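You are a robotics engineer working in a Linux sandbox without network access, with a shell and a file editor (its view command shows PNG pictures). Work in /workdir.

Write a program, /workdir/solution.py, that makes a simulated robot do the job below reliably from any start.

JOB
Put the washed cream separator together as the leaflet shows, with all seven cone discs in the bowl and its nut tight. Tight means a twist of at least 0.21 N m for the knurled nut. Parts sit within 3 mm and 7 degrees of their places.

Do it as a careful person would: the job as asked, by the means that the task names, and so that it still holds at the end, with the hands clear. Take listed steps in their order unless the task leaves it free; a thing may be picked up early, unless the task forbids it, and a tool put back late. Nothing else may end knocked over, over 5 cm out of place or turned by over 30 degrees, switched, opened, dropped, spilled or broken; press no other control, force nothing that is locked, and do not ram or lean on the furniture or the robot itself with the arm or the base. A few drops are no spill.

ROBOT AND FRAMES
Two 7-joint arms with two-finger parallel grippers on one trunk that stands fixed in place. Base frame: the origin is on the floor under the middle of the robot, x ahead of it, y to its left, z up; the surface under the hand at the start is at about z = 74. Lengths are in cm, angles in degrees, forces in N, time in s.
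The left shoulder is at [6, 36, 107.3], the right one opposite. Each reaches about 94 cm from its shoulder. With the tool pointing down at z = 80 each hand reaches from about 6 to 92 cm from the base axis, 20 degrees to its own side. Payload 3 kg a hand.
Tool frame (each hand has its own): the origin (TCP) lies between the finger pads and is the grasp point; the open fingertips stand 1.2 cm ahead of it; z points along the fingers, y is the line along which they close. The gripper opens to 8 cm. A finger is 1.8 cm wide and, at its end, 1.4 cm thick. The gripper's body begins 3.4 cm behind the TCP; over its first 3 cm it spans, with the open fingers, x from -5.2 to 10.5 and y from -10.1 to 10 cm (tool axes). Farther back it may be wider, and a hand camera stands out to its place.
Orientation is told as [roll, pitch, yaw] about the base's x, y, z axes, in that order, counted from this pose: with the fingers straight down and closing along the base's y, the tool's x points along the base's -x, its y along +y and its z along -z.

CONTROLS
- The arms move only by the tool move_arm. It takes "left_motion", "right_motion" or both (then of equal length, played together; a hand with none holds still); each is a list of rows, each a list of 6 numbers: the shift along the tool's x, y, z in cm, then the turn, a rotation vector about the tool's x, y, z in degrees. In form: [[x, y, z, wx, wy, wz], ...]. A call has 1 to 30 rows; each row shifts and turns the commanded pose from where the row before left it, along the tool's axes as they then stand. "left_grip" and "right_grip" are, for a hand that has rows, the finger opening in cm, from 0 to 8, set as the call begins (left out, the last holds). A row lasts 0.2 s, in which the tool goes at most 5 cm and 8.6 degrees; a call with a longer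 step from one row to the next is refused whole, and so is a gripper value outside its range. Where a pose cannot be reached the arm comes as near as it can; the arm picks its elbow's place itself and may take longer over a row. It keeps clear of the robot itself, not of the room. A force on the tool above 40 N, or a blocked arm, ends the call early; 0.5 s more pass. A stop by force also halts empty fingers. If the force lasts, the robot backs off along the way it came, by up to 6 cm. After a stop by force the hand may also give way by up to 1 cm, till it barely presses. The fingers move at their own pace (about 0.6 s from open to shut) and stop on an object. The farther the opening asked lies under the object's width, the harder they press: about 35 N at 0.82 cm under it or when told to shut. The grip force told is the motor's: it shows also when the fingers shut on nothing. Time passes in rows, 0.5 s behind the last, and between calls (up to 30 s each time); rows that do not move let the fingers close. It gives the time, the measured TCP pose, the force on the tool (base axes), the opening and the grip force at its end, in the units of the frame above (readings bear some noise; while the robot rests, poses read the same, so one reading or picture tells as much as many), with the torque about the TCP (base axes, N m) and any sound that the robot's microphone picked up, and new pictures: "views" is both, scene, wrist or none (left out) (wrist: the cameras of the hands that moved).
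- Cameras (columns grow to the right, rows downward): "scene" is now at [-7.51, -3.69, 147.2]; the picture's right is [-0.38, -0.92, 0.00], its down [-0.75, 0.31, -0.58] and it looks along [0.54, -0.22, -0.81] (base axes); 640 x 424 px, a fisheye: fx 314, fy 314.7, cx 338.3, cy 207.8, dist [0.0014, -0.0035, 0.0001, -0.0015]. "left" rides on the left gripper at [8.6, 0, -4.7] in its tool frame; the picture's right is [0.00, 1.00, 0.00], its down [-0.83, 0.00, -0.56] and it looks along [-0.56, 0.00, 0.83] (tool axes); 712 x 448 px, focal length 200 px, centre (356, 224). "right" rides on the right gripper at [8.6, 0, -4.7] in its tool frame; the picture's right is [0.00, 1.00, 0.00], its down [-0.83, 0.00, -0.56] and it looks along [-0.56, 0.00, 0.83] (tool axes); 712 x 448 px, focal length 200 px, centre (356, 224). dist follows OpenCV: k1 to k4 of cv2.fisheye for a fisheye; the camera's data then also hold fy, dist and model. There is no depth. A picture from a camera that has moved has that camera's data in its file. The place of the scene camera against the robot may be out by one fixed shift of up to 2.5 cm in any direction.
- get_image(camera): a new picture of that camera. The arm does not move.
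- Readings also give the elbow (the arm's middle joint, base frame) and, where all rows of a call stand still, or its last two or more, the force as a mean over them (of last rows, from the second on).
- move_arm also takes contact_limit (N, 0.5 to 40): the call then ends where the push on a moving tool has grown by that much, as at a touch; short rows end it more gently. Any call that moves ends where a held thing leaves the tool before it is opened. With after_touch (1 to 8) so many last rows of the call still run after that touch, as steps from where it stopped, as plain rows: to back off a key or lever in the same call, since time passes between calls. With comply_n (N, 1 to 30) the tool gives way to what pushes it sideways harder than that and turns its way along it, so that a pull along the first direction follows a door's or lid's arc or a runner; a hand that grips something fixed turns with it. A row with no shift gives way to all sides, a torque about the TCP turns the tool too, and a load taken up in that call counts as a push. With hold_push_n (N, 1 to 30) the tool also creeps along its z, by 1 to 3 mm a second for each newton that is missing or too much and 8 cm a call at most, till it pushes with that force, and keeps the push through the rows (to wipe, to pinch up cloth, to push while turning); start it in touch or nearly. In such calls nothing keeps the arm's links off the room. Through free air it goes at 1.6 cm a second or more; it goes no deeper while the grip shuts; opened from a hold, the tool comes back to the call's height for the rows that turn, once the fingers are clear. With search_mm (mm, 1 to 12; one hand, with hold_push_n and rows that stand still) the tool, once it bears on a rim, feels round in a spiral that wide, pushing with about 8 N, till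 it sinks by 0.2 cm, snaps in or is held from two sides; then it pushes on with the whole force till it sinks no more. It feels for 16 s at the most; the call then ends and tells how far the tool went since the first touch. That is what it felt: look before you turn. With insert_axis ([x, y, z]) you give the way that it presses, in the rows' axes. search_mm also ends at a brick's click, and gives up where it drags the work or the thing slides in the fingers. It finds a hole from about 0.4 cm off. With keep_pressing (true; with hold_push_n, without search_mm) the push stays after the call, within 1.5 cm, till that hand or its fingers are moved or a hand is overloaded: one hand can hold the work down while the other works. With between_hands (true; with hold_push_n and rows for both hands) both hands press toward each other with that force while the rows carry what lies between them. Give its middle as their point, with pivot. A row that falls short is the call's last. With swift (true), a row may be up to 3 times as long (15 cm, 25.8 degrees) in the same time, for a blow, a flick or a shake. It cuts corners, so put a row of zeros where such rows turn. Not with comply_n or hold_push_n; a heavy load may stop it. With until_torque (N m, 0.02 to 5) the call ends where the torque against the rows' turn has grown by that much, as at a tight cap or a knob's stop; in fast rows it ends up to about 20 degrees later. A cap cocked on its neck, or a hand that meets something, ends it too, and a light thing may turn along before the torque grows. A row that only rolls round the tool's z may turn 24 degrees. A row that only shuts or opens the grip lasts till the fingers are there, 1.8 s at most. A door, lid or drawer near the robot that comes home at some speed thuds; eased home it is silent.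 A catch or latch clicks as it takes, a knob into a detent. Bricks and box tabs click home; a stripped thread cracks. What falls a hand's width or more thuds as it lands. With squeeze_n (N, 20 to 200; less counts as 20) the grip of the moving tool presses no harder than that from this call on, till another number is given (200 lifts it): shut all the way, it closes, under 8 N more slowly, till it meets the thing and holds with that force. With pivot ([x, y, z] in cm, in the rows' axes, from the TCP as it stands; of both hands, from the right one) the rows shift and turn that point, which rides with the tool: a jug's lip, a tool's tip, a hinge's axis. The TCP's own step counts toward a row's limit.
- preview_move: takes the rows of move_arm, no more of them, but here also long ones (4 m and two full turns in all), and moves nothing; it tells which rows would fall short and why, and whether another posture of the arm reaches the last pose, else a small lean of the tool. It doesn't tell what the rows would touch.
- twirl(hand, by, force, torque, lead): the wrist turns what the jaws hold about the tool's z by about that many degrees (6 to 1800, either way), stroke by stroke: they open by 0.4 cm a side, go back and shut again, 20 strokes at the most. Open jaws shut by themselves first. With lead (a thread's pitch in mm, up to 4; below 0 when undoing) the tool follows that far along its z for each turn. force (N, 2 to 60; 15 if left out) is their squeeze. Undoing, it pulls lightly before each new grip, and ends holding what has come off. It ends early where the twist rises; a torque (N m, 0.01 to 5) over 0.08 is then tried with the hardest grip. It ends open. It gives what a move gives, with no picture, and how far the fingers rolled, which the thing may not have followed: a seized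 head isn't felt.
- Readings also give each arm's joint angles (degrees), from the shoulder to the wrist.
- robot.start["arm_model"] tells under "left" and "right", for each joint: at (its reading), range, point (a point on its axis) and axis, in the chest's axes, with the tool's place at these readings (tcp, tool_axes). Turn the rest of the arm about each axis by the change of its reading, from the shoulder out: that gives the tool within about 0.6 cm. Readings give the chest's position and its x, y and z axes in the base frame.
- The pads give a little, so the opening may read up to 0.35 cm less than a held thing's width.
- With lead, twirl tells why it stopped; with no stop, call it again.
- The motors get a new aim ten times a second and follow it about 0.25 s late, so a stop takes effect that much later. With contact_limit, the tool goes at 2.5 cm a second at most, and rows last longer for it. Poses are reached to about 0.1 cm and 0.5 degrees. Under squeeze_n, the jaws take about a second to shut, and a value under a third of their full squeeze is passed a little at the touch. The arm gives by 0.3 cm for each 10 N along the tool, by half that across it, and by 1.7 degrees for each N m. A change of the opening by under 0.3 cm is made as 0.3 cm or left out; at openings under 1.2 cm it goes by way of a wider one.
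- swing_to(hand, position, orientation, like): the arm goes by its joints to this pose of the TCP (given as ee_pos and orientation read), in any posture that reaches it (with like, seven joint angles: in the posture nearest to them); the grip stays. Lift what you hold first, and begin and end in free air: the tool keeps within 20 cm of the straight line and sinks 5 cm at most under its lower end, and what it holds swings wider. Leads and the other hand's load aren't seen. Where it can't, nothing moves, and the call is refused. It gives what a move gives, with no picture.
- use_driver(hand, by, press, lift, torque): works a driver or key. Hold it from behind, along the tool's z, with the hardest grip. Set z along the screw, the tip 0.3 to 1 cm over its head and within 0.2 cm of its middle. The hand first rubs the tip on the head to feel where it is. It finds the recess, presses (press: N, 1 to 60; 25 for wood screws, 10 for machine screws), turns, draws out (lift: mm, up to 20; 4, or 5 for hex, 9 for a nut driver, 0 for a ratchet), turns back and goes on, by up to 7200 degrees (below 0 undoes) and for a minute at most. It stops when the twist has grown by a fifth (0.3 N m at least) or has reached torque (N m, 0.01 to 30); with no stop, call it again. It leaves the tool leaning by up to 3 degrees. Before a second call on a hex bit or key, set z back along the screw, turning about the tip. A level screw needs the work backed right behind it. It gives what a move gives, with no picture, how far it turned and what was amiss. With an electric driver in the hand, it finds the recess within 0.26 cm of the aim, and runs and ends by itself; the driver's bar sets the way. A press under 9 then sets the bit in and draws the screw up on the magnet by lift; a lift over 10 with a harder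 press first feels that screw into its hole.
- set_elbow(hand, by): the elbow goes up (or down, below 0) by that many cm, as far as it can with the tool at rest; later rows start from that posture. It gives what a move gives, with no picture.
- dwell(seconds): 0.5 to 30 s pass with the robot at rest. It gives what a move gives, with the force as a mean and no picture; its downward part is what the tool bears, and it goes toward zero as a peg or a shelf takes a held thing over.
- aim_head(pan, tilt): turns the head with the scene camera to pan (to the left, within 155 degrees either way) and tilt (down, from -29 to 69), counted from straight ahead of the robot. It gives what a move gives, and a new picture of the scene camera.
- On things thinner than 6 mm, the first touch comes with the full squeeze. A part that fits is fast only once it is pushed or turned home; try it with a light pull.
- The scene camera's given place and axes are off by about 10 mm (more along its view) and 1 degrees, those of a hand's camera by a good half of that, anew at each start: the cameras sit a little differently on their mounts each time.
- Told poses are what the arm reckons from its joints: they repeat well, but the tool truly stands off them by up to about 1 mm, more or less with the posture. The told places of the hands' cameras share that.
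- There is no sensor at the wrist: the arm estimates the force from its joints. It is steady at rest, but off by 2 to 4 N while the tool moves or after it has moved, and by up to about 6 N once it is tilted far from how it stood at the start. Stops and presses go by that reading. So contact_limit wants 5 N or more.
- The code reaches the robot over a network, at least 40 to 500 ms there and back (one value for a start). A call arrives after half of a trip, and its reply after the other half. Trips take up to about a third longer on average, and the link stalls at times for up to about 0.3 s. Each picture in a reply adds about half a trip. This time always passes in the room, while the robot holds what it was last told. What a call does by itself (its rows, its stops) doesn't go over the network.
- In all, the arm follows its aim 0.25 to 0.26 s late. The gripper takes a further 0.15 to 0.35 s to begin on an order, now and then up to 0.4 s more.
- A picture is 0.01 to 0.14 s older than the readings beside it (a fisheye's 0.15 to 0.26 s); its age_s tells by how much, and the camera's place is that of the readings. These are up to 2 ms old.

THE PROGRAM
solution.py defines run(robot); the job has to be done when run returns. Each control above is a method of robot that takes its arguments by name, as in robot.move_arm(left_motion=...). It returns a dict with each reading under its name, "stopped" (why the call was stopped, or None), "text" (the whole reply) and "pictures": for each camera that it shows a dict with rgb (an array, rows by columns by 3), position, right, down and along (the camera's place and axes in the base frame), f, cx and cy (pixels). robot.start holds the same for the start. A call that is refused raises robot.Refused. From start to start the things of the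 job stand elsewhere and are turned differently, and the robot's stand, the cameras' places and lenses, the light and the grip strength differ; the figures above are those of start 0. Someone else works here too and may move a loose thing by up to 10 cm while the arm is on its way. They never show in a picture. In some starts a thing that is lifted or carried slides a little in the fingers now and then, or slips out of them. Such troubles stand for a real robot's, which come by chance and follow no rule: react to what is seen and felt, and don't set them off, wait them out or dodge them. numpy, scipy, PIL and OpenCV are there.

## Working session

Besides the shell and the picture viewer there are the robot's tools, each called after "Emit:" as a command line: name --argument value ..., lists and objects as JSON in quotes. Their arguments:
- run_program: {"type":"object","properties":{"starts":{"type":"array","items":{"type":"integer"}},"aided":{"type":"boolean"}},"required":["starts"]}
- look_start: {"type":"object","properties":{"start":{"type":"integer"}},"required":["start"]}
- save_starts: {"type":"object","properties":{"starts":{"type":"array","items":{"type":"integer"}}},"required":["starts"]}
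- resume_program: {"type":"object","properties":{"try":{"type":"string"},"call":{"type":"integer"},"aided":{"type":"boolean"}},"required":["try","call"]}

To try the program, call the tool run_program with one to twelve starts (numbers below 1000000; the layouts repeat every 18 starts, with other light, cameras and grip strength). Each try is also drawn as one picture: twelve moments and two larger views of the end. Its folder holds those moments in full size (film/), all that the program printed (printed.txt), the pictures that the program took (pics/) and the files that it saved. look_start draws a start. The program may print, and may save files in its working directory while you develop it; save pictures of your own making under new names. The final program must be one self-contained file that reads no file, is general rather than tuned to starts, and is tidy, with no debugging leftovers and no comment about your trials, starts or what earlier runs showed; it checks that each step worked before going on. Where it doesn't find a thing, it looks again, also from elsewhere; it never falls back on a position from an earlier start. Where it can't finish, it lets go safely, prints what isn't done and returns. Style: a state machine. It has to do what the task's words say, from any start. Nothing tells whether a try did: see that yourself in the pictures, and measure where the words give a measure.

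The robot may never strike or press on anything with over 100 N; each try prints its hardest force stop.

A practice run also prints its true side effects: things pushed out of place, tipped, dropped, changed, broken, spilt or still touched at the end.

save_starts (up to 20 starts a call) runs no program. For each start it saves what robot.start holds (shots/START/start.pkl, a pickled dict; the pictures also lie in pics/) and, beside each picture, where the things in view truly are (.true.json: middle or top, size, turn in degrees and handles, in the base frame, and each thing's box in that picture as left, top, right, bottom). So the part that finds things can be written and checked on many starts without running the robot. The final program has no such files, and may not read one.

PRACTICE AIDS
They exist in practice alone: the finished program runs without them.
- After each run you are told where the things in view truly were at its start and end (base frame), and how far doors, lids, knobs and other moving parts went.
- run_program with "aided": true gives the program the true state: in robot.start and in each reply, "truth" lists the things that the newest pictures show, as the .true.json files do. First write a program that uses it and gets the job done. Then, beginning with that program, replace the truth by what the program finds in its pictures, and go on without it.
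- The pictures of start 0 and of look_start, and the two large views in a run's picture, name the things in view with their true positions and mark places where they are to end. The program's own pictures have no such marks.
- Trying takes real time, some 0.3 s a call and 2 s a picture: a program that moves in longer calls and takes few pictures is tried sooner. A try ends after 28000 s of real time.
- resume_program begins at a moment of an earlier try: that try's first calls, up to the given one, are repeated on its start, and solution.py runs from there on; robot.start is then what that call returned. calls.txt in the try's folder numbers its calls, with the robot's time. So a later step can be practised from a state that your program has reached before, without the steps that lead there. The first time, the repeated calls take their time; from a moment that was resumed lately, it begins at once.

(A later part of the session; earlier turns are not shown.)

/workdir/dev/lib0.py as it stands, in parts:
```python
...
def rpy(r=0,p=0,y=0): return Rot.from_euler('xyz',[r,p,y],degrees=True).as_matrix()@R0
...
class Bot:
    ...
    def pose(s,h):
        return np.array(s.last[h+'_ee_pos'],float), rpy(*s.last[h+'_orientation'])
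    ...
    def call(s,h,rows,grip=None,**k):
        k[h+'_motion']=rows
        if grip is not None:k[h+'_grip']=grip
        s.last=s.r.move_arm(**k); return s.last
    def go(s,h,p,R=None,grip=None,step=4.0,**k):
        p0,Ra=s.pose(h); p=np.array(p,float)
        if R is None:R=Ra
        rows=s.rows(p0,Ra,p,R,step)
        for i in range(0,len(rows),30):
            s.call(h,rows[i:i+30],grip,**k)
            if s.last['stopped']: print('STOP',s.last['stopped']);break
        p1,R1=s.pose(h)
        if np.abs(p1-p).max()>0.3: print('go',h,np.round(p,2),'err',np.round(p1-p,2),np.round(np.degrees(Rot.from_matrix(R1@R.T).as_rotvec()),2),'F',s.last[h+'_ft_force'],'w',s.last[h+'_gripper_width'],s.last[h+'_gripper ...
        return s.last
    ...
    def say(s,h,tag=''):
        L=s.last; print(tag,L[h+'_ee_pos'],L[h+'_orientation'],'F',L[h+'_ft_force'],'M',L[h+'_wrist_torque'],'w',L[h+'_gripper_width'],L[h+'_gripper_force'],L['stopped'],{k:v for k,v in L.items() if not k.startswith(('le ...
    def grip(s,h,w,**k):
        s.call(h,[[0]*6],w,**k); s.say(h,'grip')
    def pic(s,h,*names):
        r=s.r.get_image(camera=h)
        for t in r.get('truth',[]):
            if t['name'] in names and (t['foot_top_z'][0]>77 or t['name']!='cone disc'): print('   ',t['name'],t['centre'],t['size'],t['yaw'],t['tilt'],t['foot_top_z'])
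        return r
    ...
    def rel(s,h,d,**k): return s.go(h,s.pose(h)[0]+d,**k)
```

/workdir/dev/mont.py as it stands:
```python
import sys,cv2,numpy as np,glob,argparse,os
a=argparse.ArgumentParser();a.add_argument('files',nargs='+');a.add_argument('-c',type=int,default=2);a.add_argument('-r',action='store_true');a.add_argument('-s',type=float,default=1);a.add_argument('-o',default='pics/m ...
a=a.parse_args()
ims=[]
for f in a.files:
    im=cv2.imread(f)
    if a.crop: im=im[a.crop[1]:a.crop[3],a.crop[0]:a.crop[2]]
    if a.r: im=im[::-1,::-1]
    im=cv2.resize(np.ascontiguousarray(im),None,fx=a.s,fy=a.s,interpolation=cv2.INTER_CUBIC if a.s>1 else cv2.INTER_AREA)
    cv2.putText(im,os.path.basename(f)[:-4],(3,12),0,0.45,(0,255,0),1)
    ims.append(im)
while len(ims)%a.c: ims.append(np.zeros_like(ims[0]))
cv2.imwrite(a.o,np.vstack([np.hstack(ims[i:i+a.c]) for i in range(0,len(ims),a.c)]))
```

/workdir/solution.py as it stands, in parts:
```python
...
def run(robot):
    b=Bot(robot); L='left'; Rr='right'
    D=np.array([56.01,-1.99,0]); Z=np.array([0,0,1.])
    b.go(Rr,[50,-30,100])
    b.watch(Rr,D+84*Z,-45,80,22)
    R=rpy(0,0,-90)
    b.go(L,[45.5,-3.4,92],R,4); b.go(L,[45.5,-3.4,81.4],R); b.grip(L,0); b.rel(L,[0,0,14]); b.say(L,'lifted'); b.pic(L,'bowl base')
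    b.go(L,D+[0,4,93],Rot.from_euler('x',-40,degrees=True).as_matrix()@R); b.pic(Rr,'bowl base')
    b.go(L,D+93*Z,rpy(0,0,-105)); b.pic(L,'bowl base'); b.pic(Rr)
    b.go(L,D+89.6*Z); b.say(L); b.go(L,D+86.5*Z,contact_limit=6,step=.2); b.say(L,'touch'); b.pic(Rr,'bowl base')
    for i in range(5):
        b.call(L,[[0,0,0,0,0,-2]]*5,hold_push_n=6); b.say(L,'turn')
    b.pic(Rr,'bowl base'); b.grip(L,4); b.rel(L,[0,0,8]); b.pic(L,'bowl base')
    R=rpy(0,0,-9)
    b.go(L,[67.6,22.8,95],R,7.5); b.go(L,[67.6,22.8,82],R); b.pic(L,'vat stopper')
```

View /workdir/pics/m.png

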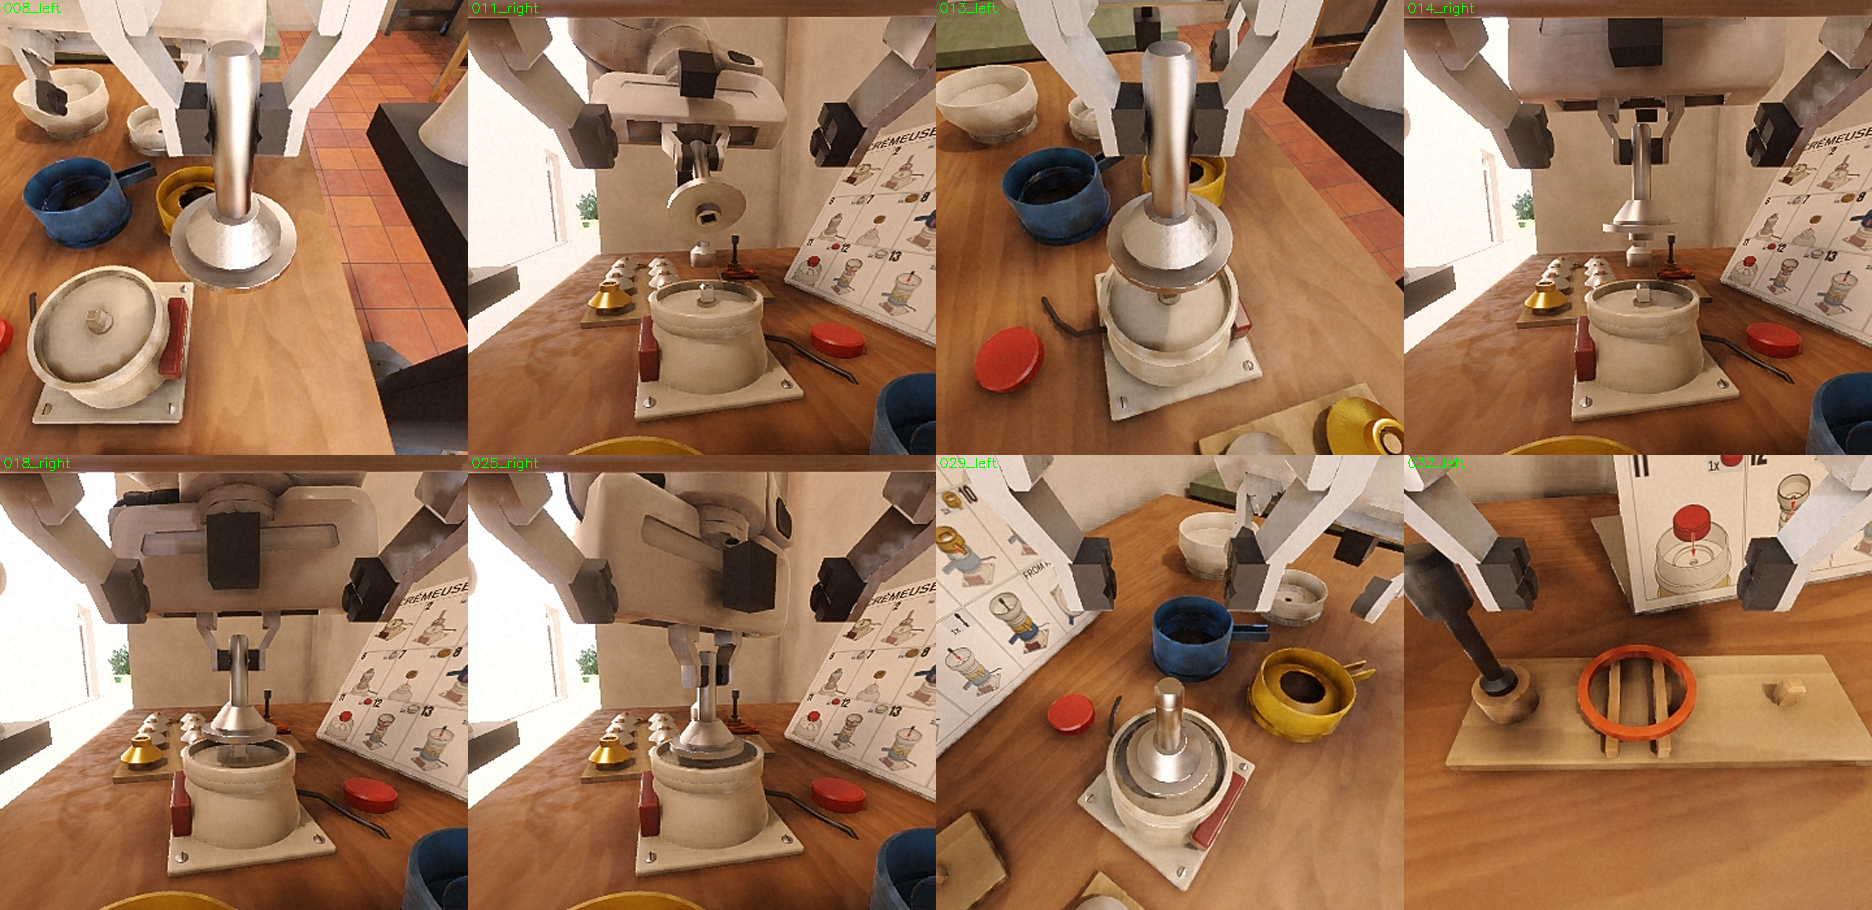

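```bash
cd /workdir; tail -6 runs/006_start1/calls.txt; cat > dev/tour.py <<'E'
def run(robot):
    b=Bot(robot); L='left'; Rr='right'
    b.last=robot.dwell(seconds=.5)
    D=np.array([56.01,-1.99,0]); Z=np.array([0,0,1.])
    def fine(p,R):
        b.go(L,p,R,step=2)
        if np.abs(b.pose(L)[0]-p).max()>.06: b.go(L,p,R)
        b.say(L,'at')
    R=rpy(0,0,81)
    b.go(L,[67.6,22.8,92],R,7.5); fine([67.6,22.8,77.2],R); b.pic(L,'vat stopper')
    b.grip(L,0,squeeze_n=20); b.pic(L,'rubber ring'); b.rel(L,[0,0,16]); b.pic(L,'rubber ring')
    R=rpy(0,0,-60)
    b.go(L,D+93*Z,R); fine(D+86.1*Z,R); b.pic(Rr,'rubber ring'); b.grip(L,7.5); b.rel(L,[0,0,7]); b.pic(L,'rubber ring')
    for i,p in enumerate([[52.8,32.0],[52.9,24.8],[53.0,17.6],[53.1,10.4],[45.2,31.9],[45.3,24.7],[45.4,17.5],[45.5,10.3]]):
        b.go(L,p+[93],R,6.4); b.go(L,p+[79],R); b.go(L,p+[76.9],R,step=1); b.grip(L,0); b.rel(L,[0,0,16]); b.go(L,D+92*Z,R)
        if i==0: b.pic(L,'cone disc')
        b.go(L,D+86.1*Z,R,contact_limit=6)
        if i==0: b.pic(Rr)
        b.call(L,[[0]*6],6.6); b.rel(L,[0,0,7])
    b.pic(L,'cone disc','necked disc'); b.pic(Rr)
E
cat dev/lib0.py dev/tour.py > solution.py
```

```text
22 32.0 s move_arm
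23 33.1 s move_arm
24 33.2 s get_image
25 35.4 s move_arm
26 36.9 s move_arm
27 37.1 s get_image
```

Emit:
resume_program --try "006_start1" --call 24 --aided true

```text
start 1: the program ran to its end; ended at 183 s after 91 calls; force stops 0; side effects: none; picture: runs/007_start1/film.png
truly, at the start (base frame, cm): bowl base middle [45.5, -3.4, 78.6], turned 160.0 degrees; rubber ring middle [67.6, 22.8, 76.1], turned -99.0 degrees; cone disc middle [52.8, 32.0, 77.0], turned -89.0 degrees; cone disc middle [52.9, 24.8, 77.0], turned -89.0 degrees; cone disc middle [53.0, 17.6, 77.0], turned -89.0 degrees; cone disc middle [53.1, 10.4, 77.0], turned -89.0 degrees; cone disc middle [45.2, 31.9, 77.0], turned -89.0 degrees; cone disc middle [45.3, 24.7, 77.0], turned -89.0 degrees; cone disc middle [45.4, 17.5, 77.0], turned -89.0 degrees; necked disc middle [45.5, 10.3, 77.4], turned -89.0 degrees; bowl hood middle [63.7, 40.6, 77.0], turned -91.0 degrees; milk spout middle [62.7, -20.6, 76.8], turned -139.0 degrees; cream spout middle [48.4, -20.9, 76.2], turned -123.0 degrees; float chamber middle [57.7, -37.7, 75.7], turned 90.0 degrees; float middle [69.7, -2.1, 74.8], turned 68.0 degrees; milk vat middle [74.0, -42.3, 77.1], turned -112.0 degrees
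truly, at the end (base frame, cm): bowl base middle [56.0, -2.0, 84.6], turned -177.0 degrees; rubber ring middle [54.9, -2.7, 82.4], turned 123.0 degrees; cone disc middle [55.9, -2.1, 84.0], turned -89.0 degrees; cone disc middle [56.0, -2.1, 84.4], turned -89.0 degrees; cone disc middle [56.0, -2.1, 84.8], turned -88.0 degrees; cone disc middle [56.0, -2.0, 85.2], turned -88.0 degrees; cone disc middle [56.0, -2.1, 85.6], turned -89.0 degrees; cone disc middle [56.0, -2.0, 86.0], turned -88.0 degrees; cone disc middle [55.9, -2.0, 86.4], turned -89.0 degrees; necked disc middle [56.0, -2.1, 87.3], turned -89.0 degrees; bowl hood middle [63.7, 40.6, 77.0], turned -91.0 degrees; milk spout middle [62.7, -20.6, 76.8], turned -139.0 degrees; cream spout middle [48.4, -20.9, 76.2], turned -123.0 degrees; float chamber middle [57.7, -37.7, 75.7], turned 90.0 degrees; float middle [69.7, -2.1, 74.8], turned 68.0 degrees; milk vat middle [74.0, -42.3, 77.1], turned -112.0 degrees
 (left hand): the held thing left the tool; the commanded pose is now the measured one {'stopped in row 4 (left hand)': 'the held thing left the tool; the commanded pose is now the measured one'}
    rubber ring [54.9, -2.7, 82.4] [6.0, 6.0, 0.5] 122.0 28 [80.8, 84.1]
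grip [56.0, -1.98, 86.14] [-0.1, -0.1, -60.2] F [-1.8, 0.1, -1.0] M [0.3, -0.23, 0.01] w 7.55 0.1 None {}
    rubber ring [54.9, -2.7, 82.4] [6.0, 6.0, 0.5] 124.0 28 [80.8, 84.1]
grip [52.8, 32.07, 76.89] [0.3, 0.2, -59.8] F [-1.2, 0.6, -0.7] M [-0.09, 0.19, -0.09] w 5.34 18.5 None {}
    cone disc [55.9, -2.1, 92.2] [5.4, 5.4, 1.7] -89.0 1 [91.3, 93.1]
grip [52.91, 24.82, 76.97] [-0.1, 0.0, -60.0] F [-0.7, -0.5, -0.8] M [0.12, -0.05, -0.17] w 5.34 18.5 None {}
grip [53.03, 17.56, 76.88] [0.0, -0.3, -59.9] F [-2.4, -1.2, -0.9] M [0.08, -0.22, -0.08] w 5.34 19.0 None {}
grip [53.07, 10.39, 76.92] [0.0, 0.2, -59.9] F [-0.8, 0.9, 1.0] M [-0.02, 0.03, -0.19] w 5.32 18.1 None {}
grip [45.2, 31.97, 76.87] [0.0, 0.3, -59.7] F [-0.4, -0.7, -0.9] M [0.16, -0.09, -0.21] w 5.34 18.6 None {}
grip [45.31, 24.71, 76.88] [0.0, -0.1, -60.1] F [-1.4, -0.1, -2.3] M [0.03, -0.21, 0.08] w 5.34 18.4 None {}
grip [45.37, 17.48, 76.99] [0.2, -0.3, -59.9] F [0.3, -0.3, 0.3] M [0.22, 0.1, -0.03] w 5.32 18.5 None {}
STOP stopped in row 2 (left hand): the force on the tool changed by as much as was asked; the commanded pose now lies on the row's line, as far along as the tool got
go left [56.01 -1.99 86.1 ] err [-0.05  0.    0.45] [ 0.05 -0.09 -0.3 ] F [-0.7, -0.3, 0.5] w 5.32 18.3 t 164.1
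grip [45.46, 10.29, 76.92] [0.1, 0.2, -60.3] F [-1.3, -0.5, -1.6] M [0.12, -0.01, 0.08] w 5.34 18.1 None {}
STOP stopped in row 2 (left hand): the force on the tool changed by as much as was asked; the commanded pose now lies on the row's line, as far along as the tool got
go left [56.01 -1.99 86.1 ] err [-0.03 -0.08  1.03] [-0.06  0.31  0.1 ] F [-1.2, 0.1, 0.4] w 5.34 19.0 t 180.1
    cone disc [55.9, -2.1, 84.0] [5.4, 5.4, 1.7] -89.0 4 [83.0, 85.1]
    cone disc [56.0, -2.1, 84.4] [5.4, 5.4, 1.7] -89.0 4 [83.4, 85.5]
    cone disc [56.0, -2.1, 84.8] [5.4, 5.4, 1.7] -88.0 4 [83.8, 85.9]
    cone disc [56.0, -2.0, 85.2] [5.4, 5.4, 1.7] -88.0 4 [84.1, 86.3]
    cone disc [56.0, -2.1, 85.6] [5.4, 5.4, 1.7] -89.0 4 [84.5, 86.7]
    cone disc [56.0, -2.0, 86.0] [5.4, 5.4, 1.7] -88.0 4 [84.9, 87.1]
    cone disc [55.9, -2.0, 86.4] [5.4, 5.4, 1.7] -89.0 4 [85.3, 87.5]
    necked disc [56.0, -2.1, 87.3] [5.4, 5.4, 2.6] -89.0 4 [85.7, 88.8]
```

```bash
cd /workdir; head -12 runs/007_start1/printed.txt | cut -c1-250; F=($(ls runs/007_start1/pics/*t.png)); echo ${F[@]##*/}; python3 dev/mont.py ${F[@]: -9:7} ${F[@]: -1} -c 4 -r -s 1.5 --crop 216 74 496 354
```

```text
at [67.59, 22.87, 77.18] [-0.3, 0.1, 80.9] F [-0.5, 0.0, 0.3] M [0.1, -0.04, -0.06] w 7.5 0.0 None {}
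grip [67.59, 22.86, 77.19] [-0.2, 0.1, 80.9] F [-0.7, 0.1, 0.2] M [0.08, -0.04, -0.06] w 2.72 17.7 None {}
    rubber ring [67.6, 22.9, 76.2] [6.0, 6.0, 0.5] -99.0 0 [75.9, 76.4]
    rubber ring [67.5, 22.9, 92.3] [6.0, 6.0, 0.5] -99.0 0 [92.0, 92.5]
STOP stopped in row 4 (left hand): the held thing left the tool; the commanded pose is now the measured one
at [56.01, -1.97, 86.13] [-0.1, -0.1, -60.2] F [-1.6, 0.1, -1.1] M [0.3, -0.22, 0.0] w 3.98 0.0 stopped in row 4 (left hand): the held thing left the tool; the commanded pose is now the measured one {'stopped in row 4 (left hand)': 'the held thing le
    rubber ring [54.9, -2.7, 82.4] [6.0, 6.0, 0.5] 122.0 28 [80.8, 84.1]
grip [56.0, -1.98, 86.14] [-0.1, -0.1, -60.2] F [-1.8, 0.1, -1.0] M [0.3, -0.23, 0.01] w 7.55 0.1 None {}
    rubber ring [54.9, -2.7, 82.4] [6.0, 6.0, 0.5] 124.0 28 [80.8, 84.1]
grip [52.8, 32.07, 76.89] [0.3, 0.2, -59.8] F [-1.2, 0.6, -0.7] M [-0.09, 0.19, -0.09] w 5.34 18.5 None {}
    cone disc [55.9, -2.1, 92.2] [5.4, 5.4, 1.7] -89.0 1 [91.3, 93.1]
grip [52.91, 24.82, 76.97] [-0.1, 0.0, -60.0] F [-0.7, -0.5, -0.8] M [0.12, -0.05, -0.17] w 5.34 18.5 None {}
030_left.png 036_left.png 039_left.png 041_left.png 045_right.png 048_left.png 057_left.png 060_right.png 140_left.png 141_right.png
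```

View /workdir/pics/m.png

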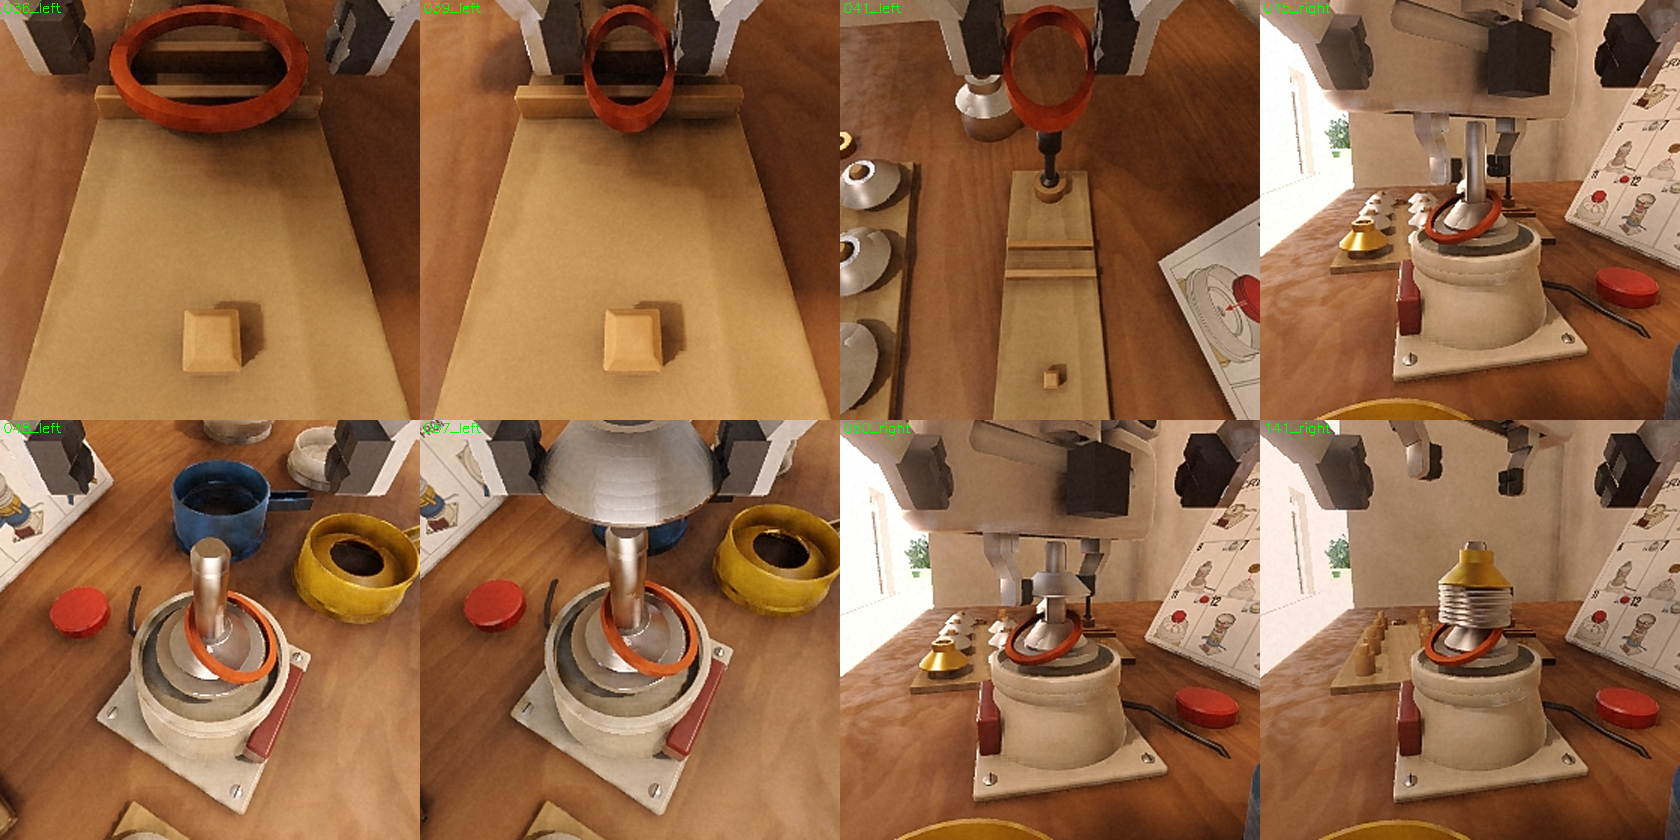

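```bash
cd /workdir; cat > dev/tour.py <<'E'
def run(robot):
    b=Bot(robot); L='left'; Rr='right'
    b.last=robot.dwell(seconds=.5)
    D=np.array([56.01,-1.99,0]); Z=np.array([0,0,1.])
    def fine(p,R):
        b.go(L,p,R,step=2)
        if np.abs(b.pose(L)[0]-p).max()>.06: b.go(L,p,R)
        b.say(L,'at')
    R=rpy(0,0,81)
    b.go(L,[67.6,22.8,92],R,7.5); fine([67.6,22.8,77.2],R)
    b.grip(L,5.5); b.rel(L,[0,0,16]); b.pic(L,'rubber ring')
    R=rpy(0,0,-60)
    b.go(L,D+93*Z,R); fine(D+86.1*Z,R); b.go(L,D+85*Z,R,step=.1,contact_limit=5); b.rel(L,[0,0,.3]);b.pic(Rr,'rubber ring'); b.grip(L,7.5); b.rel(L,[0,0,7]); b.pic(L,'rubber ring')
    for i,p in enumerate([[52.8,32.0],[52.9,24.8],[53.0,17.6],[53.1,10.4],[45.2,31.9],[45.3,24.7],[45.4,17.5],[45.5,10.3]]):
        b.go(L,p+[93],R,6.4); b.go(L,p+[79],R); b.go(L,p+[76.9],R,step=1); b.call(L,[[0]*6],0,squeeze_n=20); b.rel(L,[0,0,16]); b.go(L,D+92*Z,R)
        b.go(L,D+86.1*Z,R,contact_limit=6)
        b.call(L,[[0]*6],6.6); b.rel(L,[0,0,7])
    b.pic(L,'cone disc','necked disc','rubber ring'); b.pic(Rr)
    R=rpy(0,0,-70); p=[63.7,40.6]
    b.go(L,p+[93],R,6); fine(p+[80.1],R); b.grip(L,0,squeeze_n=200); b.rel(L,[0,0,18]); b.go(L,D+97*Z,R); b.pic(L,'bowl hood')
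    b.go(L,D+86.5*Z,R,contact_limit=6); b.say(L); b.grip(L,6); b.rel(L,[0,0,7]); b.pic(L,'bowl hood','rubber ring'); b.pic(Rr)
    R=rpy(0,0,-90); p=[48.0,38.76]
    b.go(L,p+[93],R,5); fine(p+[75.4],R); b.grip(L,0); b.rel(L,[0,0,18]); b.go(L,D+92*Z,R); r=b.pic(L); print([t for t in r['truth'] if 'nut' in t['name']])
    b.go(L,D+87.5*Z,R,contact_limit=6,step=.2); b.say(L); b.pic(Rr)
    b.last=robot.twirl(hand=L,by=1800,force=20,torque=.3,lead=1.5); print(b.last['text'].replace('\n',' | '))
    b.pic(Rr)
E
cat dev/lib0.py dev/tour.py > solution.py
```

```text
(no output)
```

Emit:
resume_program --try "006_start1" --call 24 --aided true

```text
start 1: the program ran to its end; ended at 285 s after 112 calls; force stops 0; side effects: none; picture: runs/008_start1/film.png
truly, at the start (base frame, cm): bowl base middle [45.5, -3.4, 78.6], turned 160.0 degrees; rubber ring middle [67.6, 22.8, 76.1], turned -99.0 degrees; cone disc middle [52.8, 32.0, 77.0], turned -89.0 degrees; cone disc middle [52.9, 24.8, 77.0], turned -89.0 degrees; cone disc middle [53.0, 17.6, 77.0], turned -89.0 degrees; cone disc middle [53.1, 10.4, 77.0], turned -89.0 degrees; cone disc middle [45.2, 31.9, 77.0], turned -89.0 degrees; cone disc middle [45.3, 24.7, 77.0], turned -89.0 degrees; cone disc middle [45.4, 17.5, 77.0], turned -89.0 degrees; necked disc middle [45.5, 10.3, 77.4], turned -89.0 degrees; bowl hood middle [63.7, 40.6, 77.0], turned -91.0 degrees; milk spout middle [62.7, -20.6, 76.8], turned -139.0 degrees; cream spout middle [48.4, -20.9, 76.2], turned -123.0 degrees; float chamber middle [57.7, -37.7, 75.7], turned 90.0 degrees; float middle [69.7, -2.1, 74.8], turned 68.0 degrees; milk vat middle [74.0, -42.3, 77.1], turned -112.0 degrees
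truly, at the end (base frame, cm): bowl base middle [56.0, -2.0, 84.6], turned 176.0 degrees; rubber ring middle [67.6, 22.8, 76.1], turned -95.0 degrees; bowl hood middle [56.0, -2.0, 84.6], turned -98.0 degrees; milk spout middle [62.7, -20.6, 76.8], turned -139.0 degrees; cream spout middle [48.4, -20.9, 76.2], turned -123.0 degrees; float chamber middle [57.7, -37.7, 75.7], turned 90.0 degrees; float middle [69.7, -2.1, 74.8], turned 68.0 degrees; milk vat middle [74.0, -42.3, 77.1], turned -112.0 degrees; vat stopper middle [68.6, 29.6, 78.9], turned -99.0 degrees; knurled nut middle [56.0, -2.0, 89.1], turned -116.0 degrees; draining board middle [49.2, 21.2, 76.2], turned -89.0 degrees; small draining board middle [67.4, 21.7, 75.3], turned -99.0 degrees; separator leaflet middle [88.2, 1.9, 87.3], turned -83.0 degrees
 0.2] w 3.37 32.1 t 201.5
 [56.0, -2.04, 87.69] [0.0, 0.0, -70.0] F [-1.4, -0.1, 0.2] M [0.05, -0.12, -0.1] w 3.37 32.1 stopped in row 3 (left hand): the force on the tool changed by as much as was asked; the commanded pose now lies on the row's line, as far along as the tool got {'stopped in row 3 (left hand)': "the force on the tool changed by as much as was asked; the commanded pose now lies on the row's line, as far along as the tool got"}
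grip [56.0, -2.04, 87.68] [0.0, 0.0, -70.0] F [-0.9, -0.2, -0.7] M [0.08, -0.1, -0.08] w 5.97 0.1 None {}
    rubber ring [67.6, 22.8, 76.1] [6.0, 6.0, 0.5] -95.0 0 [75.9, 76.4]
    bowl hood [56.0, -2.0, 84.6] [6.4, 6.4, 6.1] -91.0 0 [81.5, 87.7]
at [47.95, 38.8, 75.35] [-0.1, 0.1, -90.2] F [-0.7, -0.8, 0.4] M [0.21, 0.02, -0.17] w 4.96 0.0 None {}
grip [48.0, 38.82, 75.34] [-0.1, 0.1, -90.2] F [-0.6, -0.4, 0.5] M [0.11, 0.01, -0.28] w 2.62 31.9 None {}
[]
STOP stopped in row 11 (left hand): the force on the tool changed by as much as was asked; the commanded pose now lies on the row's line, as far along as the tool got
go left [56.01 -1.99 87.5 ] err [ 0.01 -0.03  2.72] [ 0.  -0.3 -0. ] F [-2.0, 0.6, -0.4] w 2.62 31.9 t 219.8
 [56.02, -2.02, 90.22] [0.3, 0.0, -90.0] F [-2.0, 0.6, -0.4] M [0.11, -0.09, 0.05] w 2.62 31.9 stopped in row 11 (left hand): the force on the tool changed by as much as was asked; the commanded pose now lies on the row's line, as far along as the tool got {'stopped in row 11 (left hand)': "the force on the tool changed by as much as was asked; the commanded pose now lies on the row's line, as far along as the tool got"}
t: 284.8 | left_ee_pos: [56.02, -1.98, 89.8] | left_orientation: [0.4, 0.8, 99.6] | left_ft_force: [-0.1, -0.1, -0.3] | left_mean force: [-0.09, -0.24, -0.27] | left_wrist_torque: [0.19, -0.04, -0.29] | left_gripper_width: 4.13 | left_gripper_force: 0.1 | left_joint angles: [-8.7, 38.3, 50.7, 108.0, -36.6, 51.4, -200.5] | left_elbow: [30.39, 33.29, 128.88] | right_ee_pos: [53.93, -14.03, 90.93] | right_orientation: [-0.1, -44.8, 80.1] | right_ft_force: [-1.4, 0.7, -1.4] | right_mean force: [-1.37, 0.71, -1.46] | right_wrist_torque: [0.12, -0.15, -0.03] | right_gripper_width: 8.01 | right_gripper_force: 0.1 | right_joint angles: [27.5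, 9.7, -9.9, 136.9, 80.6, 40.7, -130.2] | right_elbow: [18.51, -31.1, 137.09] | chest position: [0.0, 0.0, 107.3] | chest axes: [[1.0, 0.0, 0.0], [0.0, 1.0, 0.0], [0.0, 0.0, 1.0]] | head pan, tilt: [5.3, 52.0] | fingers rolled: 1070.0 | strokes: 7
```

```bash
cd /workdir; grep -v "^STOP" runs/008_start1/printed.txt | head -22 | cut -c1-170; grep -n "" runs/008_start1/calls.txt | sed -n '24,36p' | tr '\n' ';'; F=($(ls runs/008_start1/pics/*t.png)); echo ${F[@]##*/}; python3 dev/mont.py ${F[@]: -8} -c 4 -r -s 1.5 --crop 216 24 496 304
```

```text
at [67.66, 22.85, 77.24] [0.1, 0.3, 81.0] F [-1.0, -0.2, -0.2] M [0.08, -0.01, -0.07] w 7.5 0.0 None {}
grip [67.67, 22.87, 77.25] [0.1, 0.3, 81.0] F [-0.9, 0.6, 0.4] M [-0.02, -0.02, -0.06] w 5.53 0.4 None {}
    rubber ring [67.6, 22.8, 76.1] [6.0, 6.0, 0.5] -95.0 0 [75.9, 76.4]
at [56.03, -1.96, 85.97] [0.1, 0.2, -60.1] F [-2.1, -0.3, 0.4] M [0.09, -0.24, -0.19] w 5.51 0.0 None {}
go left [56.01 -1.99 85.  ] err [ 0.04 -0.05  0.81] [ 0.09  0.05 -0.  ] F [-2.6, -0.8, -0.2] w 5.51 0.1 t 53.4
    rubber ring [67.6, 22.8, 76.1] [6.0, 6.0, 0.5] -95.0 0 [75.9, 76.4]
grip [56.01, -1.97, 86.12] [0.0, 0.1, -60.0] F [-1.1, -1.7, -0.3] M [0.24, -0.14, -0.14] w 7.5 0.0 None {}
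    rubber ring [67.6, 22.8, 76.1] [6.0, 6.0, 0.5] -95.0 0 [75.9, 76.4]
    rubber ring [67.6, 22.8, 76.1] [6.0, 6.0, 0.5] -95.0 0 [75.9, 76.4]
    cone disc [56.0, -2.0, 82.9] [5.4, 5.4, 1.7] -87.0 0 [82.1, 83.7]
    cone disc [56.0, -2.0, 83.3] [5.4, 5.4, 1.7] -89.0 0 [82.4, 84.1]
    cone disc [56.0, -2.0, 83.7] [5.4, 5.4, 1.7] -88.0 0 [82.8, 84.5]
    cone disc [56.1, -2.1, 84.1] [5.4, 5.4, 1.7] -85.0 0 [83.2, 84.9]
    cone disc [56.0, -2.1, 84.5] [5.4, 5.4, 1.7] -90.0 0 [83.6, 85.3]
    cone disc [56.0, -2.0, 84.9] [5.4, 5.4, 1.7] -89.0 0 [84.0, 85.7]
    cone disc [56.0, -2.1, 85.3] [5.4, 5.4, 1.7] -89.0 0 [84.4, 86.1]
    necked disc [56.0, -2.0, 86.1] [5.4, 5.4, 2.6] -89.0 0 [84.8, 87.4]
at [63.67, 40.64, 80.07] [-0.2, 0.1, -70.1] F [-1.1, -1.3, -1.5] M [0.03, -0.1, -0.03] w 6.04 0.1 None {}
grip [63.7, 40.61, 80.15] [-0.1, 0.1, -70.1] F [-1.4, -0.8, -0.4] M [0.04, -0.1, -0.04] w 3.37 32.1 None {}
    bowl hood [56.1, -2.0, 93.9] [6.4, 6.4, 6.1] -91.0 0 [90.8, 97.0]
go left [56.01 -1.99 86.5 ] err [-0.01 -0.05  1.19] [0. 0. 0.] F [-1.4, -0.1, 0.2] w 3.37 32.1 t 201.5
 [56.0, -2.04, 87.69] [0.0, 0.0, -70.0] F [-1.4, -0.1, 0.2] M [0.05, -0.12, -0.1] w 3.37 32.1 stopped in row 3 (left hand): the force on the tool changed by as much as wa
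24:24 33.2 s get_image;25:25 34.5 s dwell;26:26 38.6 s move_arm;27:27 40.9 s move_arm;28:28 41.8 s move_arm;29:29 43.2 s move_arm;30:30 44.7 s move_arm;31:31 44.9 s get_image;32:32 49.2 s move_arm;33:33 50.7 s move_arm;34:34 51.6 s move_arm;35:35 53.4 s move_arm;36:36 54.3 s move_arm;031_left.png 040_left.png 047_right.png 051_left.png 141_left.png 142_right.png 150_left.png 155_left.png 156_right.png 163_left.png 165_right.png 168_right.png
```

View /workdir/pics/m.png

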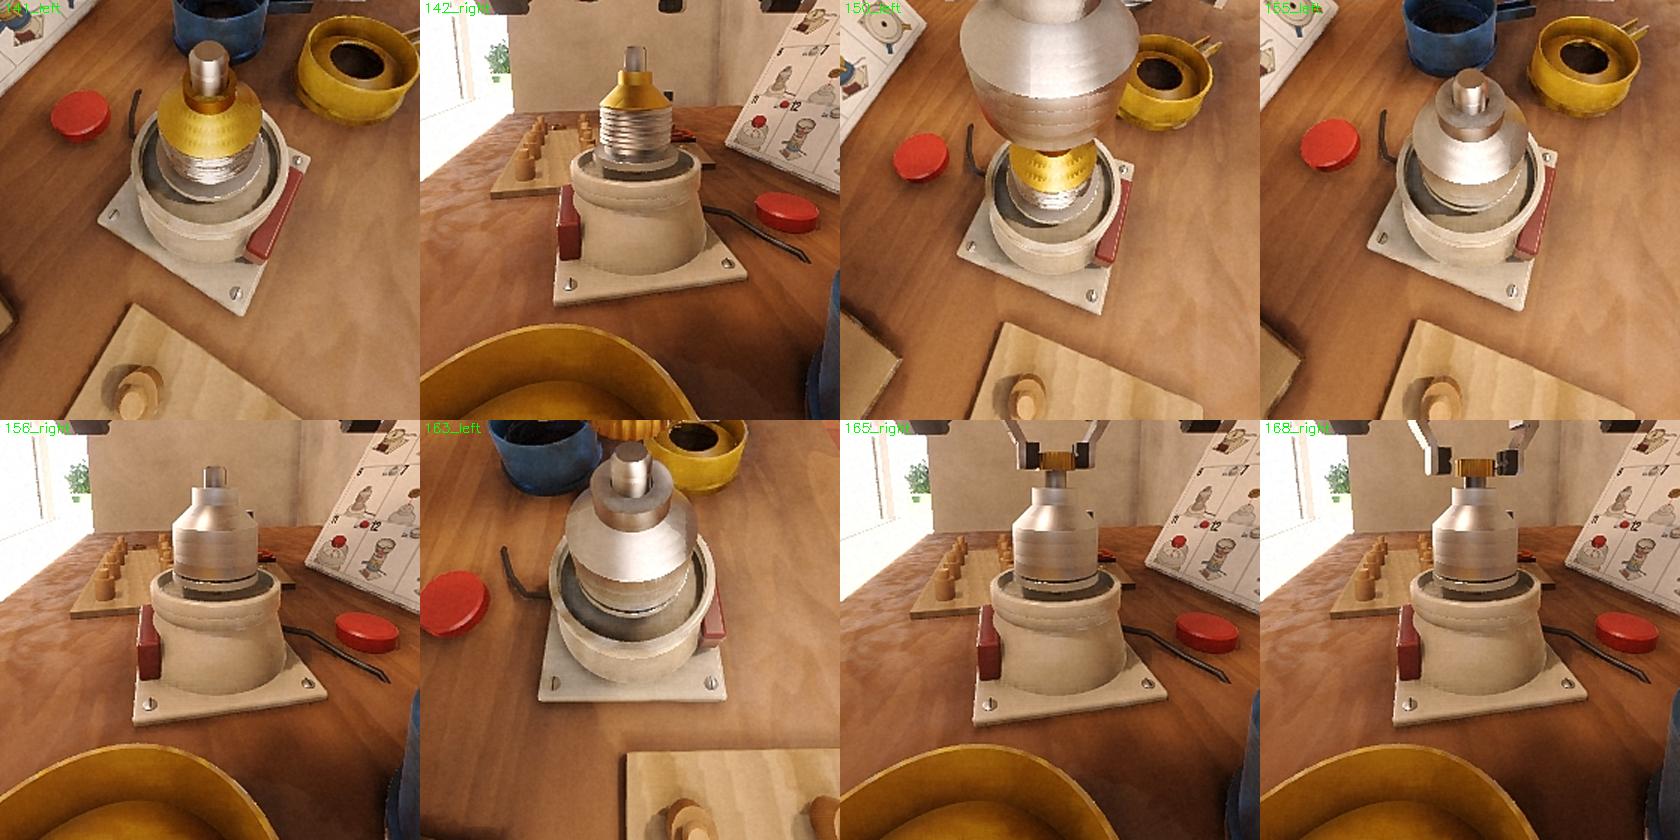

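```bash
cd /workdir; python3 - <<'E'
s=open('dev/tour.py').read()
a=s.index("    b.grip(L,5.5)"); e=s.index("    for i,p in")
s=s[:a]+'''    for w in (5.3,4.95,4.6):
        b.grip(L,w); b.rel(L,[0,0,1.5]); b.say(L,'up'); b.pic(L,'rubber ring'); b.go(L,[67.6,22.8,77.2],R)
    b.grip(L,7.5); b.pic(L,'rubber ring'); b.grip(L,4.8); b.rel(L,[0,0,16]); b.pic(L,'rubber ring')
    R=rpy(0,0,-60)
    b.go(L,D+93*Z,R); fine(D+86.05*Z,R); b.pic(Rr,'rubber ring'); b.grip(L,7.5); b.rel(L,[0,0,7]); b.pic(L,'rubber ring')
'''+s[e:]
s=s.replace("b.pic(L,'cone disc','necked disc','rubber ring'); b.pic(Rr)","")
a=s.index("    b.last=robot.twirl")
s=s[:a]+'''    for i in range(5):
        b.last=robot.twirl(hand=L,by=1800,force=20,torque=.3,lead=1.5); b.say(L,'twirl'); print(b.last['t'],b.last['text'].split('head pan')[1])
        b.pic(L,'knurled nut'); b.pic(Rr,'knurled nut')
        if b.last['stopped']: break
'''
open('dev/tour.py','w').write(s)
E
sed -i "s/print('STOP',s.last\['stopped'\])/print('STOP',s.last['stopped'][:60])/; s/L\['stopped'\],{k:v/str(L['stopped'])[:90],{k:v/; s/'left joints','right joints'/'left joints','right joints','stopped'/" dev/lib0.py
cat dev/lib0.py dev/tour.py > solution.py
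```

```text
(no output)
```

Emit:
resume_program --try "006_start1" --call 24 --aided true

```text
start 1: the program ran to its end; ended at 400 s after 130 calls; force stops 2, the hardest at 58 N; side effects: none; picture: runs/009_start1/film.png
truly, at the start (base frame, cm): bowl base middle [45.5, -3.4, 78.6], turned 160.0 degrees; rubber ring middle [67.6, 22.8, 76.1], turned -99.0 degrees; cone disc middle [52.8, 32.0, 77.0], turned -89.0 degrees; cone disc middle [52.9, 24.8, 77.0], turned -89.0 degrees; cone disc middle [53.0, 17.6, 77.0], turned -89.0 degrees; cone disc middle [53.1, 10.4, 77.0], turned -89.0 degrees; cone disc middle [45.2, 31.9, 77.0], turned -89.0 degrees; cone disc middle [45.3, 24.7, 77.0], turned -89.0 degrees; cone disc middle [45.4, 17.5, 77.0], turned -89.0 degrees; necked disc middle [45.5, 10.3, 77.4], turned -89.0 degrees; bowl hood middle [63.7, 40.6, 77.0], turned -91.0 degrees; milk spout middle [62.7, -20.6, 76.8], turned -139.0 degrees; cream spout middle [48.4, -20.9, 76.2], turned -123.0 degrees; float chamber middle [57.7, -37.7, 75.7], turned 90.0 degrees; float middle [69.7, -2.1, 74.8], turned 68.0 degrees; milk vat middle [74.0, -42.3, 77.1], turned -112.0 degrees
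truly, at the end (base frame, cm): bowl base middle [56.0, -2.0, 84.6], turned 178.0 degrees; rubber ring middle [68.4, 22.7, 76.1], turned -99.0 degrees; bowl hood middle [56.0, -2.0, 84.6], turned -90.0 degrees; milk spout middle [62.7, -20.6, 76.8], turned -139.0 degrees; cream spout middle [48.4, -20.9, 76.2], turned -123.0 degrees; float chamber middle [57.7, -37.7, 75.7], turned 90.0 degrees; float middle [69.7, -2.1, 74.8], turned 68.0 degrees; milk vat middle [74.0, -42.3, 77.1], turned -112.0 degrees; vat stopper middle [68.7, 29.5, 78.9], turned -99.0 degrees; knurled nut middle [56.0, -2.0, 88.6], turned -125.0 degrees; draining board middle [49.2, 21.2, 76.2], turned -89.0 degrees; small draining board middle [67.5, 21.6, 75.3], turned -99.0 degrees; separator leaflet middle [88.2, 1.9, 87.3], turned -83.0 degrees
5, -0.1, -0.1] w 3.37 31.8 None {'stops so far': '2, the hardest at 58 N'}
    bowl hood [56.2, -2.0, 93.7] [6.4, 6.4, 6.1] -91.0 0 [90.7, 96.8]
STOP stopped in row 3 (left hand): the force on the tool changed 
go left [56.01 -1.99 86.5 ] err [0.04 0.03 1.17] [ 0.22 -0.03  0.1 ] F [-0.9, -1.0, -1.6] w 3.37 32.1 t 207.0
 [56.05, -1.96, 87.67] [0.1, 0.2, -69.9] F [-0.9, -1.0, -1.6] M [0.13, -0.11, -0.04] w 3.37 32.1 stopped in row 3 (left hand): the force on the tool changed by as much as was asked; the c {'stops so far': '2, the hardest at 58 N'}
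grip [56.05, -1.96, 87.66] [0.1, 0.2, -69.9] F [-1.1, -0.9, -1.3] M [0.15, -0.12, -0.04] w 5.97 0.1 None {'stops so far': '2, the hardest at 58 N'}
    rubber ring [68.4, 22.7, 76.1] [6.0, 6.0, 0.5] -99.0 0 [75.9, 76.4]
    bowl hood [56.0, -1.9, 84.6] [6.4, 6.4, 6.1] -92.0 0 [81.5, 87.7]
at [48.04, 38.73, 75.44] [0.1, -0.1, -89.8] F [-2.8, -0.9, -0.7] M [0.11, -0.34, -0.08] w 4.96 0.0 None {'stops so far': '2, the hardest at 58 N'}
grip [48.04, 38.72, 75.43] [0.1, -0.1, -90.3] F [-2.1, -2.0, -1.3] M [0.16, -0.32, -0.05] w 2.62 31.9 None {'stops so far': '2, the hardest at 58 N'}
[]
STOP stopped in row 12 (left hand): the force on the tool changed
go left [56.01 -1.99 87.5 ] err [ 0.09 -0.07  2.82] [0.  0.  0.2] F [-2.4, -0.6, 0.0] w 2.62 31.7 t 225.9
 [56.1, -2.06, 90.32] [0.0, 0.0, -89.8] F [-2.4, -0.6, 0.0] M [0.2, -0.09, -0.27] w 2.62 31.7 stopped in row 12 (left hand): the force on the tool changed by as much as was asked; the  {'stops so far': '2, the hardest at 58 N'}
twirl [56.0, -1.93, 89.8] [-0.1, 0.4, 99.4] F [-1.1, -1.1, 0.2] M [0.06, -0.09, -0.03] w 4.13 0.1 None {'stops so far': '2, the hardest at 58 N', 'fingers rolled': 1070.0, 'strokes': 7}
290.8 , tilt: [5.3, 52.0]
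stops so far: 2, the hardest at 58 N
fingers rolled: 1070.0
strokes: 7
twirl [55.95, -1.99, 89.4] [0.4, 0.7, 99.4] F [-2.7, 0.4, -0.1] M [-0.04, -0.22, -0.12] w 4.13 0.0 None {'stops so far': '2, the hardest at 58 N', 'fingers rolled': 900.0, 'strokes': 6}
353.7 , tilt: [5.3, 52.0]
stops so far: 2, the hardest at 58 N
fingers rolled: 900.0
strokes: 6
twirl [56.04, -1.98, 89.27] [-0.3, -0.5, -102.0] F [-1.9, -0.2, 0.2] M [0.15, -0.11, -0.14] w 4.1 0.1 the twist at the wrist rose to the torque asked for {'stops so far': '2, the hardest at 58 N', 'fingers rolled': 190.0, 'strokes': 5}
399.0 , tilt: [5.3, 52.0]
stops so far: 2, the hardest at 58 N
fingers rolled: 190.0
strokes: 5
stopped: the twist at the wrist rose to the torque asked for
```

```bash
cd /workdir; head -26 runs/009_start1/printed.txt | cut -c1-130;  F=($(ls runs/009_start1/pics/*t.png)); echo ${F[@]##*/}; python3 dev/mont.py ${F[@]:1:5} ${F[@]: -3} -c 4 -r -s 1.3 --crop 216 24 496 304
```

```text
at [67.66, 22.85, 77.24] [0.1, 0.3, 81.0] F [-1.0, -0.2, -0.2] M [0.08, -0.01, -0.07] w 7.5 0.0 None {}
grip [67.67, 22.87, 77.25] [0.1, 0.3, 81.0] F [-1.0, 0.6, 0.7] M [-0.02, -0.02, -0.06] w 5.3 0.3 None {}
up [67.62, 22.9, 78.67] [0.1, 0.3, 81.0] F [-0.4, -1.7, -0.6] M [0.35, -0.03, -0.1] w 5.3 0.1 None {}
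    rubber ring [67.6, 22.8, 76.1] [6.0, 6.0, 0.5] -98.0 0 [75.9, 76.4]
go left [67.6 22.8 77.2] err [ 0.12 -0.06  0.44] [ 0.1  -0.02 -0.  ] F [-5.4, 1.5, 11.7] w 5.3 0.0 t 45.3
grip [67.71, 22.73, 77.63] [0.0, -0.1, 81.0] F [-2.7, 1.1, 6.7] M [0.06, 0.07, -0.08] w 5.02 0.4 None {}
go left [67.71 22.73 79.13] err [-0.18  0.05 -0.41] [0. 0. 0.] F [-0.2, -0.2, -2.7] w 5.0 0.1 t 47.5
up [67.53, 22.78, 78.72] [0.0, -0.1, 81.0] F [-0.2, -0.2, -2.7] M [0.13, 0.14, -0.17] w 5.0 0.1 None {}
    rubber ring [67.6, 22.8, 76.1] [6.0, 6.0, 0.5] -98.0 0 [75.9, 76.4]
STOP stopped in row 1 (left hand): the force on the tool passed i
go left [67.6 22.8 77.2] err [ 0.01 -0.06  0.44] [ 0.1  -0.02 -0.  ] F [-0.9, 0.1, 0.2] w 5.0 0.1 t 48.9
grip [67.61, 22.74, 77.63] [0.0, -0.1, 81.0] F [-0.9, 0.2, -0.2] M [-0.09, -0.03, -0.15] w 4.61 0.1 None {'stops so far': '1, the 
up [67.53, 22.76, 79.05] [0.0, -0.1, 81.0] F [-1.9, 0.0, -1.1] M [0.15, -0.11, -0.22] w 4.61 0.1 None {'stops so far': '1, the har
    rubber ring [67.6, 22.8, 76.1] [6.0, 6.0, 0.5] -98.0 0 [75.9, 76.4]
STOP stopped in row 1 (left hand): the force on the tool passed i
go left [67.6 22.8 77.2] err [ 0.16 -0.04  0.42] [ 0.1  -0.02 -0.  ] F [-1.6, -0.2, 0.7] w 4.61 0.0 t 52.5
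grip [67.75, 22.76, 77.61] [0.0, -0.1, 81.0] F [-1.8, -0.2, -0.7] M [0.02, -0.12, 0.0] w 7.5 0.1 None {'stops so far': '2, the har
    rubber ring [67.5, 22.8, 76.1] [6.0, 6.0, 0.5] -98.0 0 [75.9, 76.4]
grip [67.76, 22.76, 77.62] [0.0, -0.1, 81.0] F [-2.7, -0.3, -0.3] M [0.01, -0.13, -0.07] w 4.79 0.1 None {'stops so far': '2, the 
    rubber ring [68.4, 22.7, 76.1] [6.0, 6.0, 0.5] -99.0 0 [75.9, 76.4]
at [56.07, -2.0, 85.98] [-0.2, -0.2, -60.0] F [-1.2, -0.3, -1.0] M [0.11, -0.16, -0.24] w 4.79 0.1 None {'stops so far': '2, the h
    rubber ring [68.4, 22.7, 76.1] [6.0, 6.0, 0.5] -99.0 0 [75.9, 76.4]
grip [56.06, -2.02, 85.99] [0.0, 0.3, -60.0] F [-1.3, 0.1, -1.8] M [0.03, -0.12, -0.23] w 7.5 0.1 None {'stops so far': '2, the ha
    rubber ring [68.4, 22.7, 76.1] [6.0, 6.0, 0.5] -99.0 0 [75.9, 76.4]
at [63.73, 40.59, 80.05] [-0.1, -0.1, -70.0] F [-1.3, -0.7, 0.2] M [0.03, -0.09, 0.02] w 6.04 0.0 None {'stops so far': '2, the ha
grip [63.74, 40.59, 80.15] [-0.1, -0.1, -70.0] F [-1.4, -0.3, 2.5] M [0.05, -0.1, -0.1] w 3.37 31.8 None {'stops so far': '2, the 
031_left.png 040_left.png 044_left.png 049_left.png 052_left.png 056_left.png 061_right.png 064_left.png 161_left.png 166_left.png 167_right.png 175_left.png 177_right.png 180_left.png 181_right.png 184_left.png 185_right.png 188_left.png 189_right.png
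```

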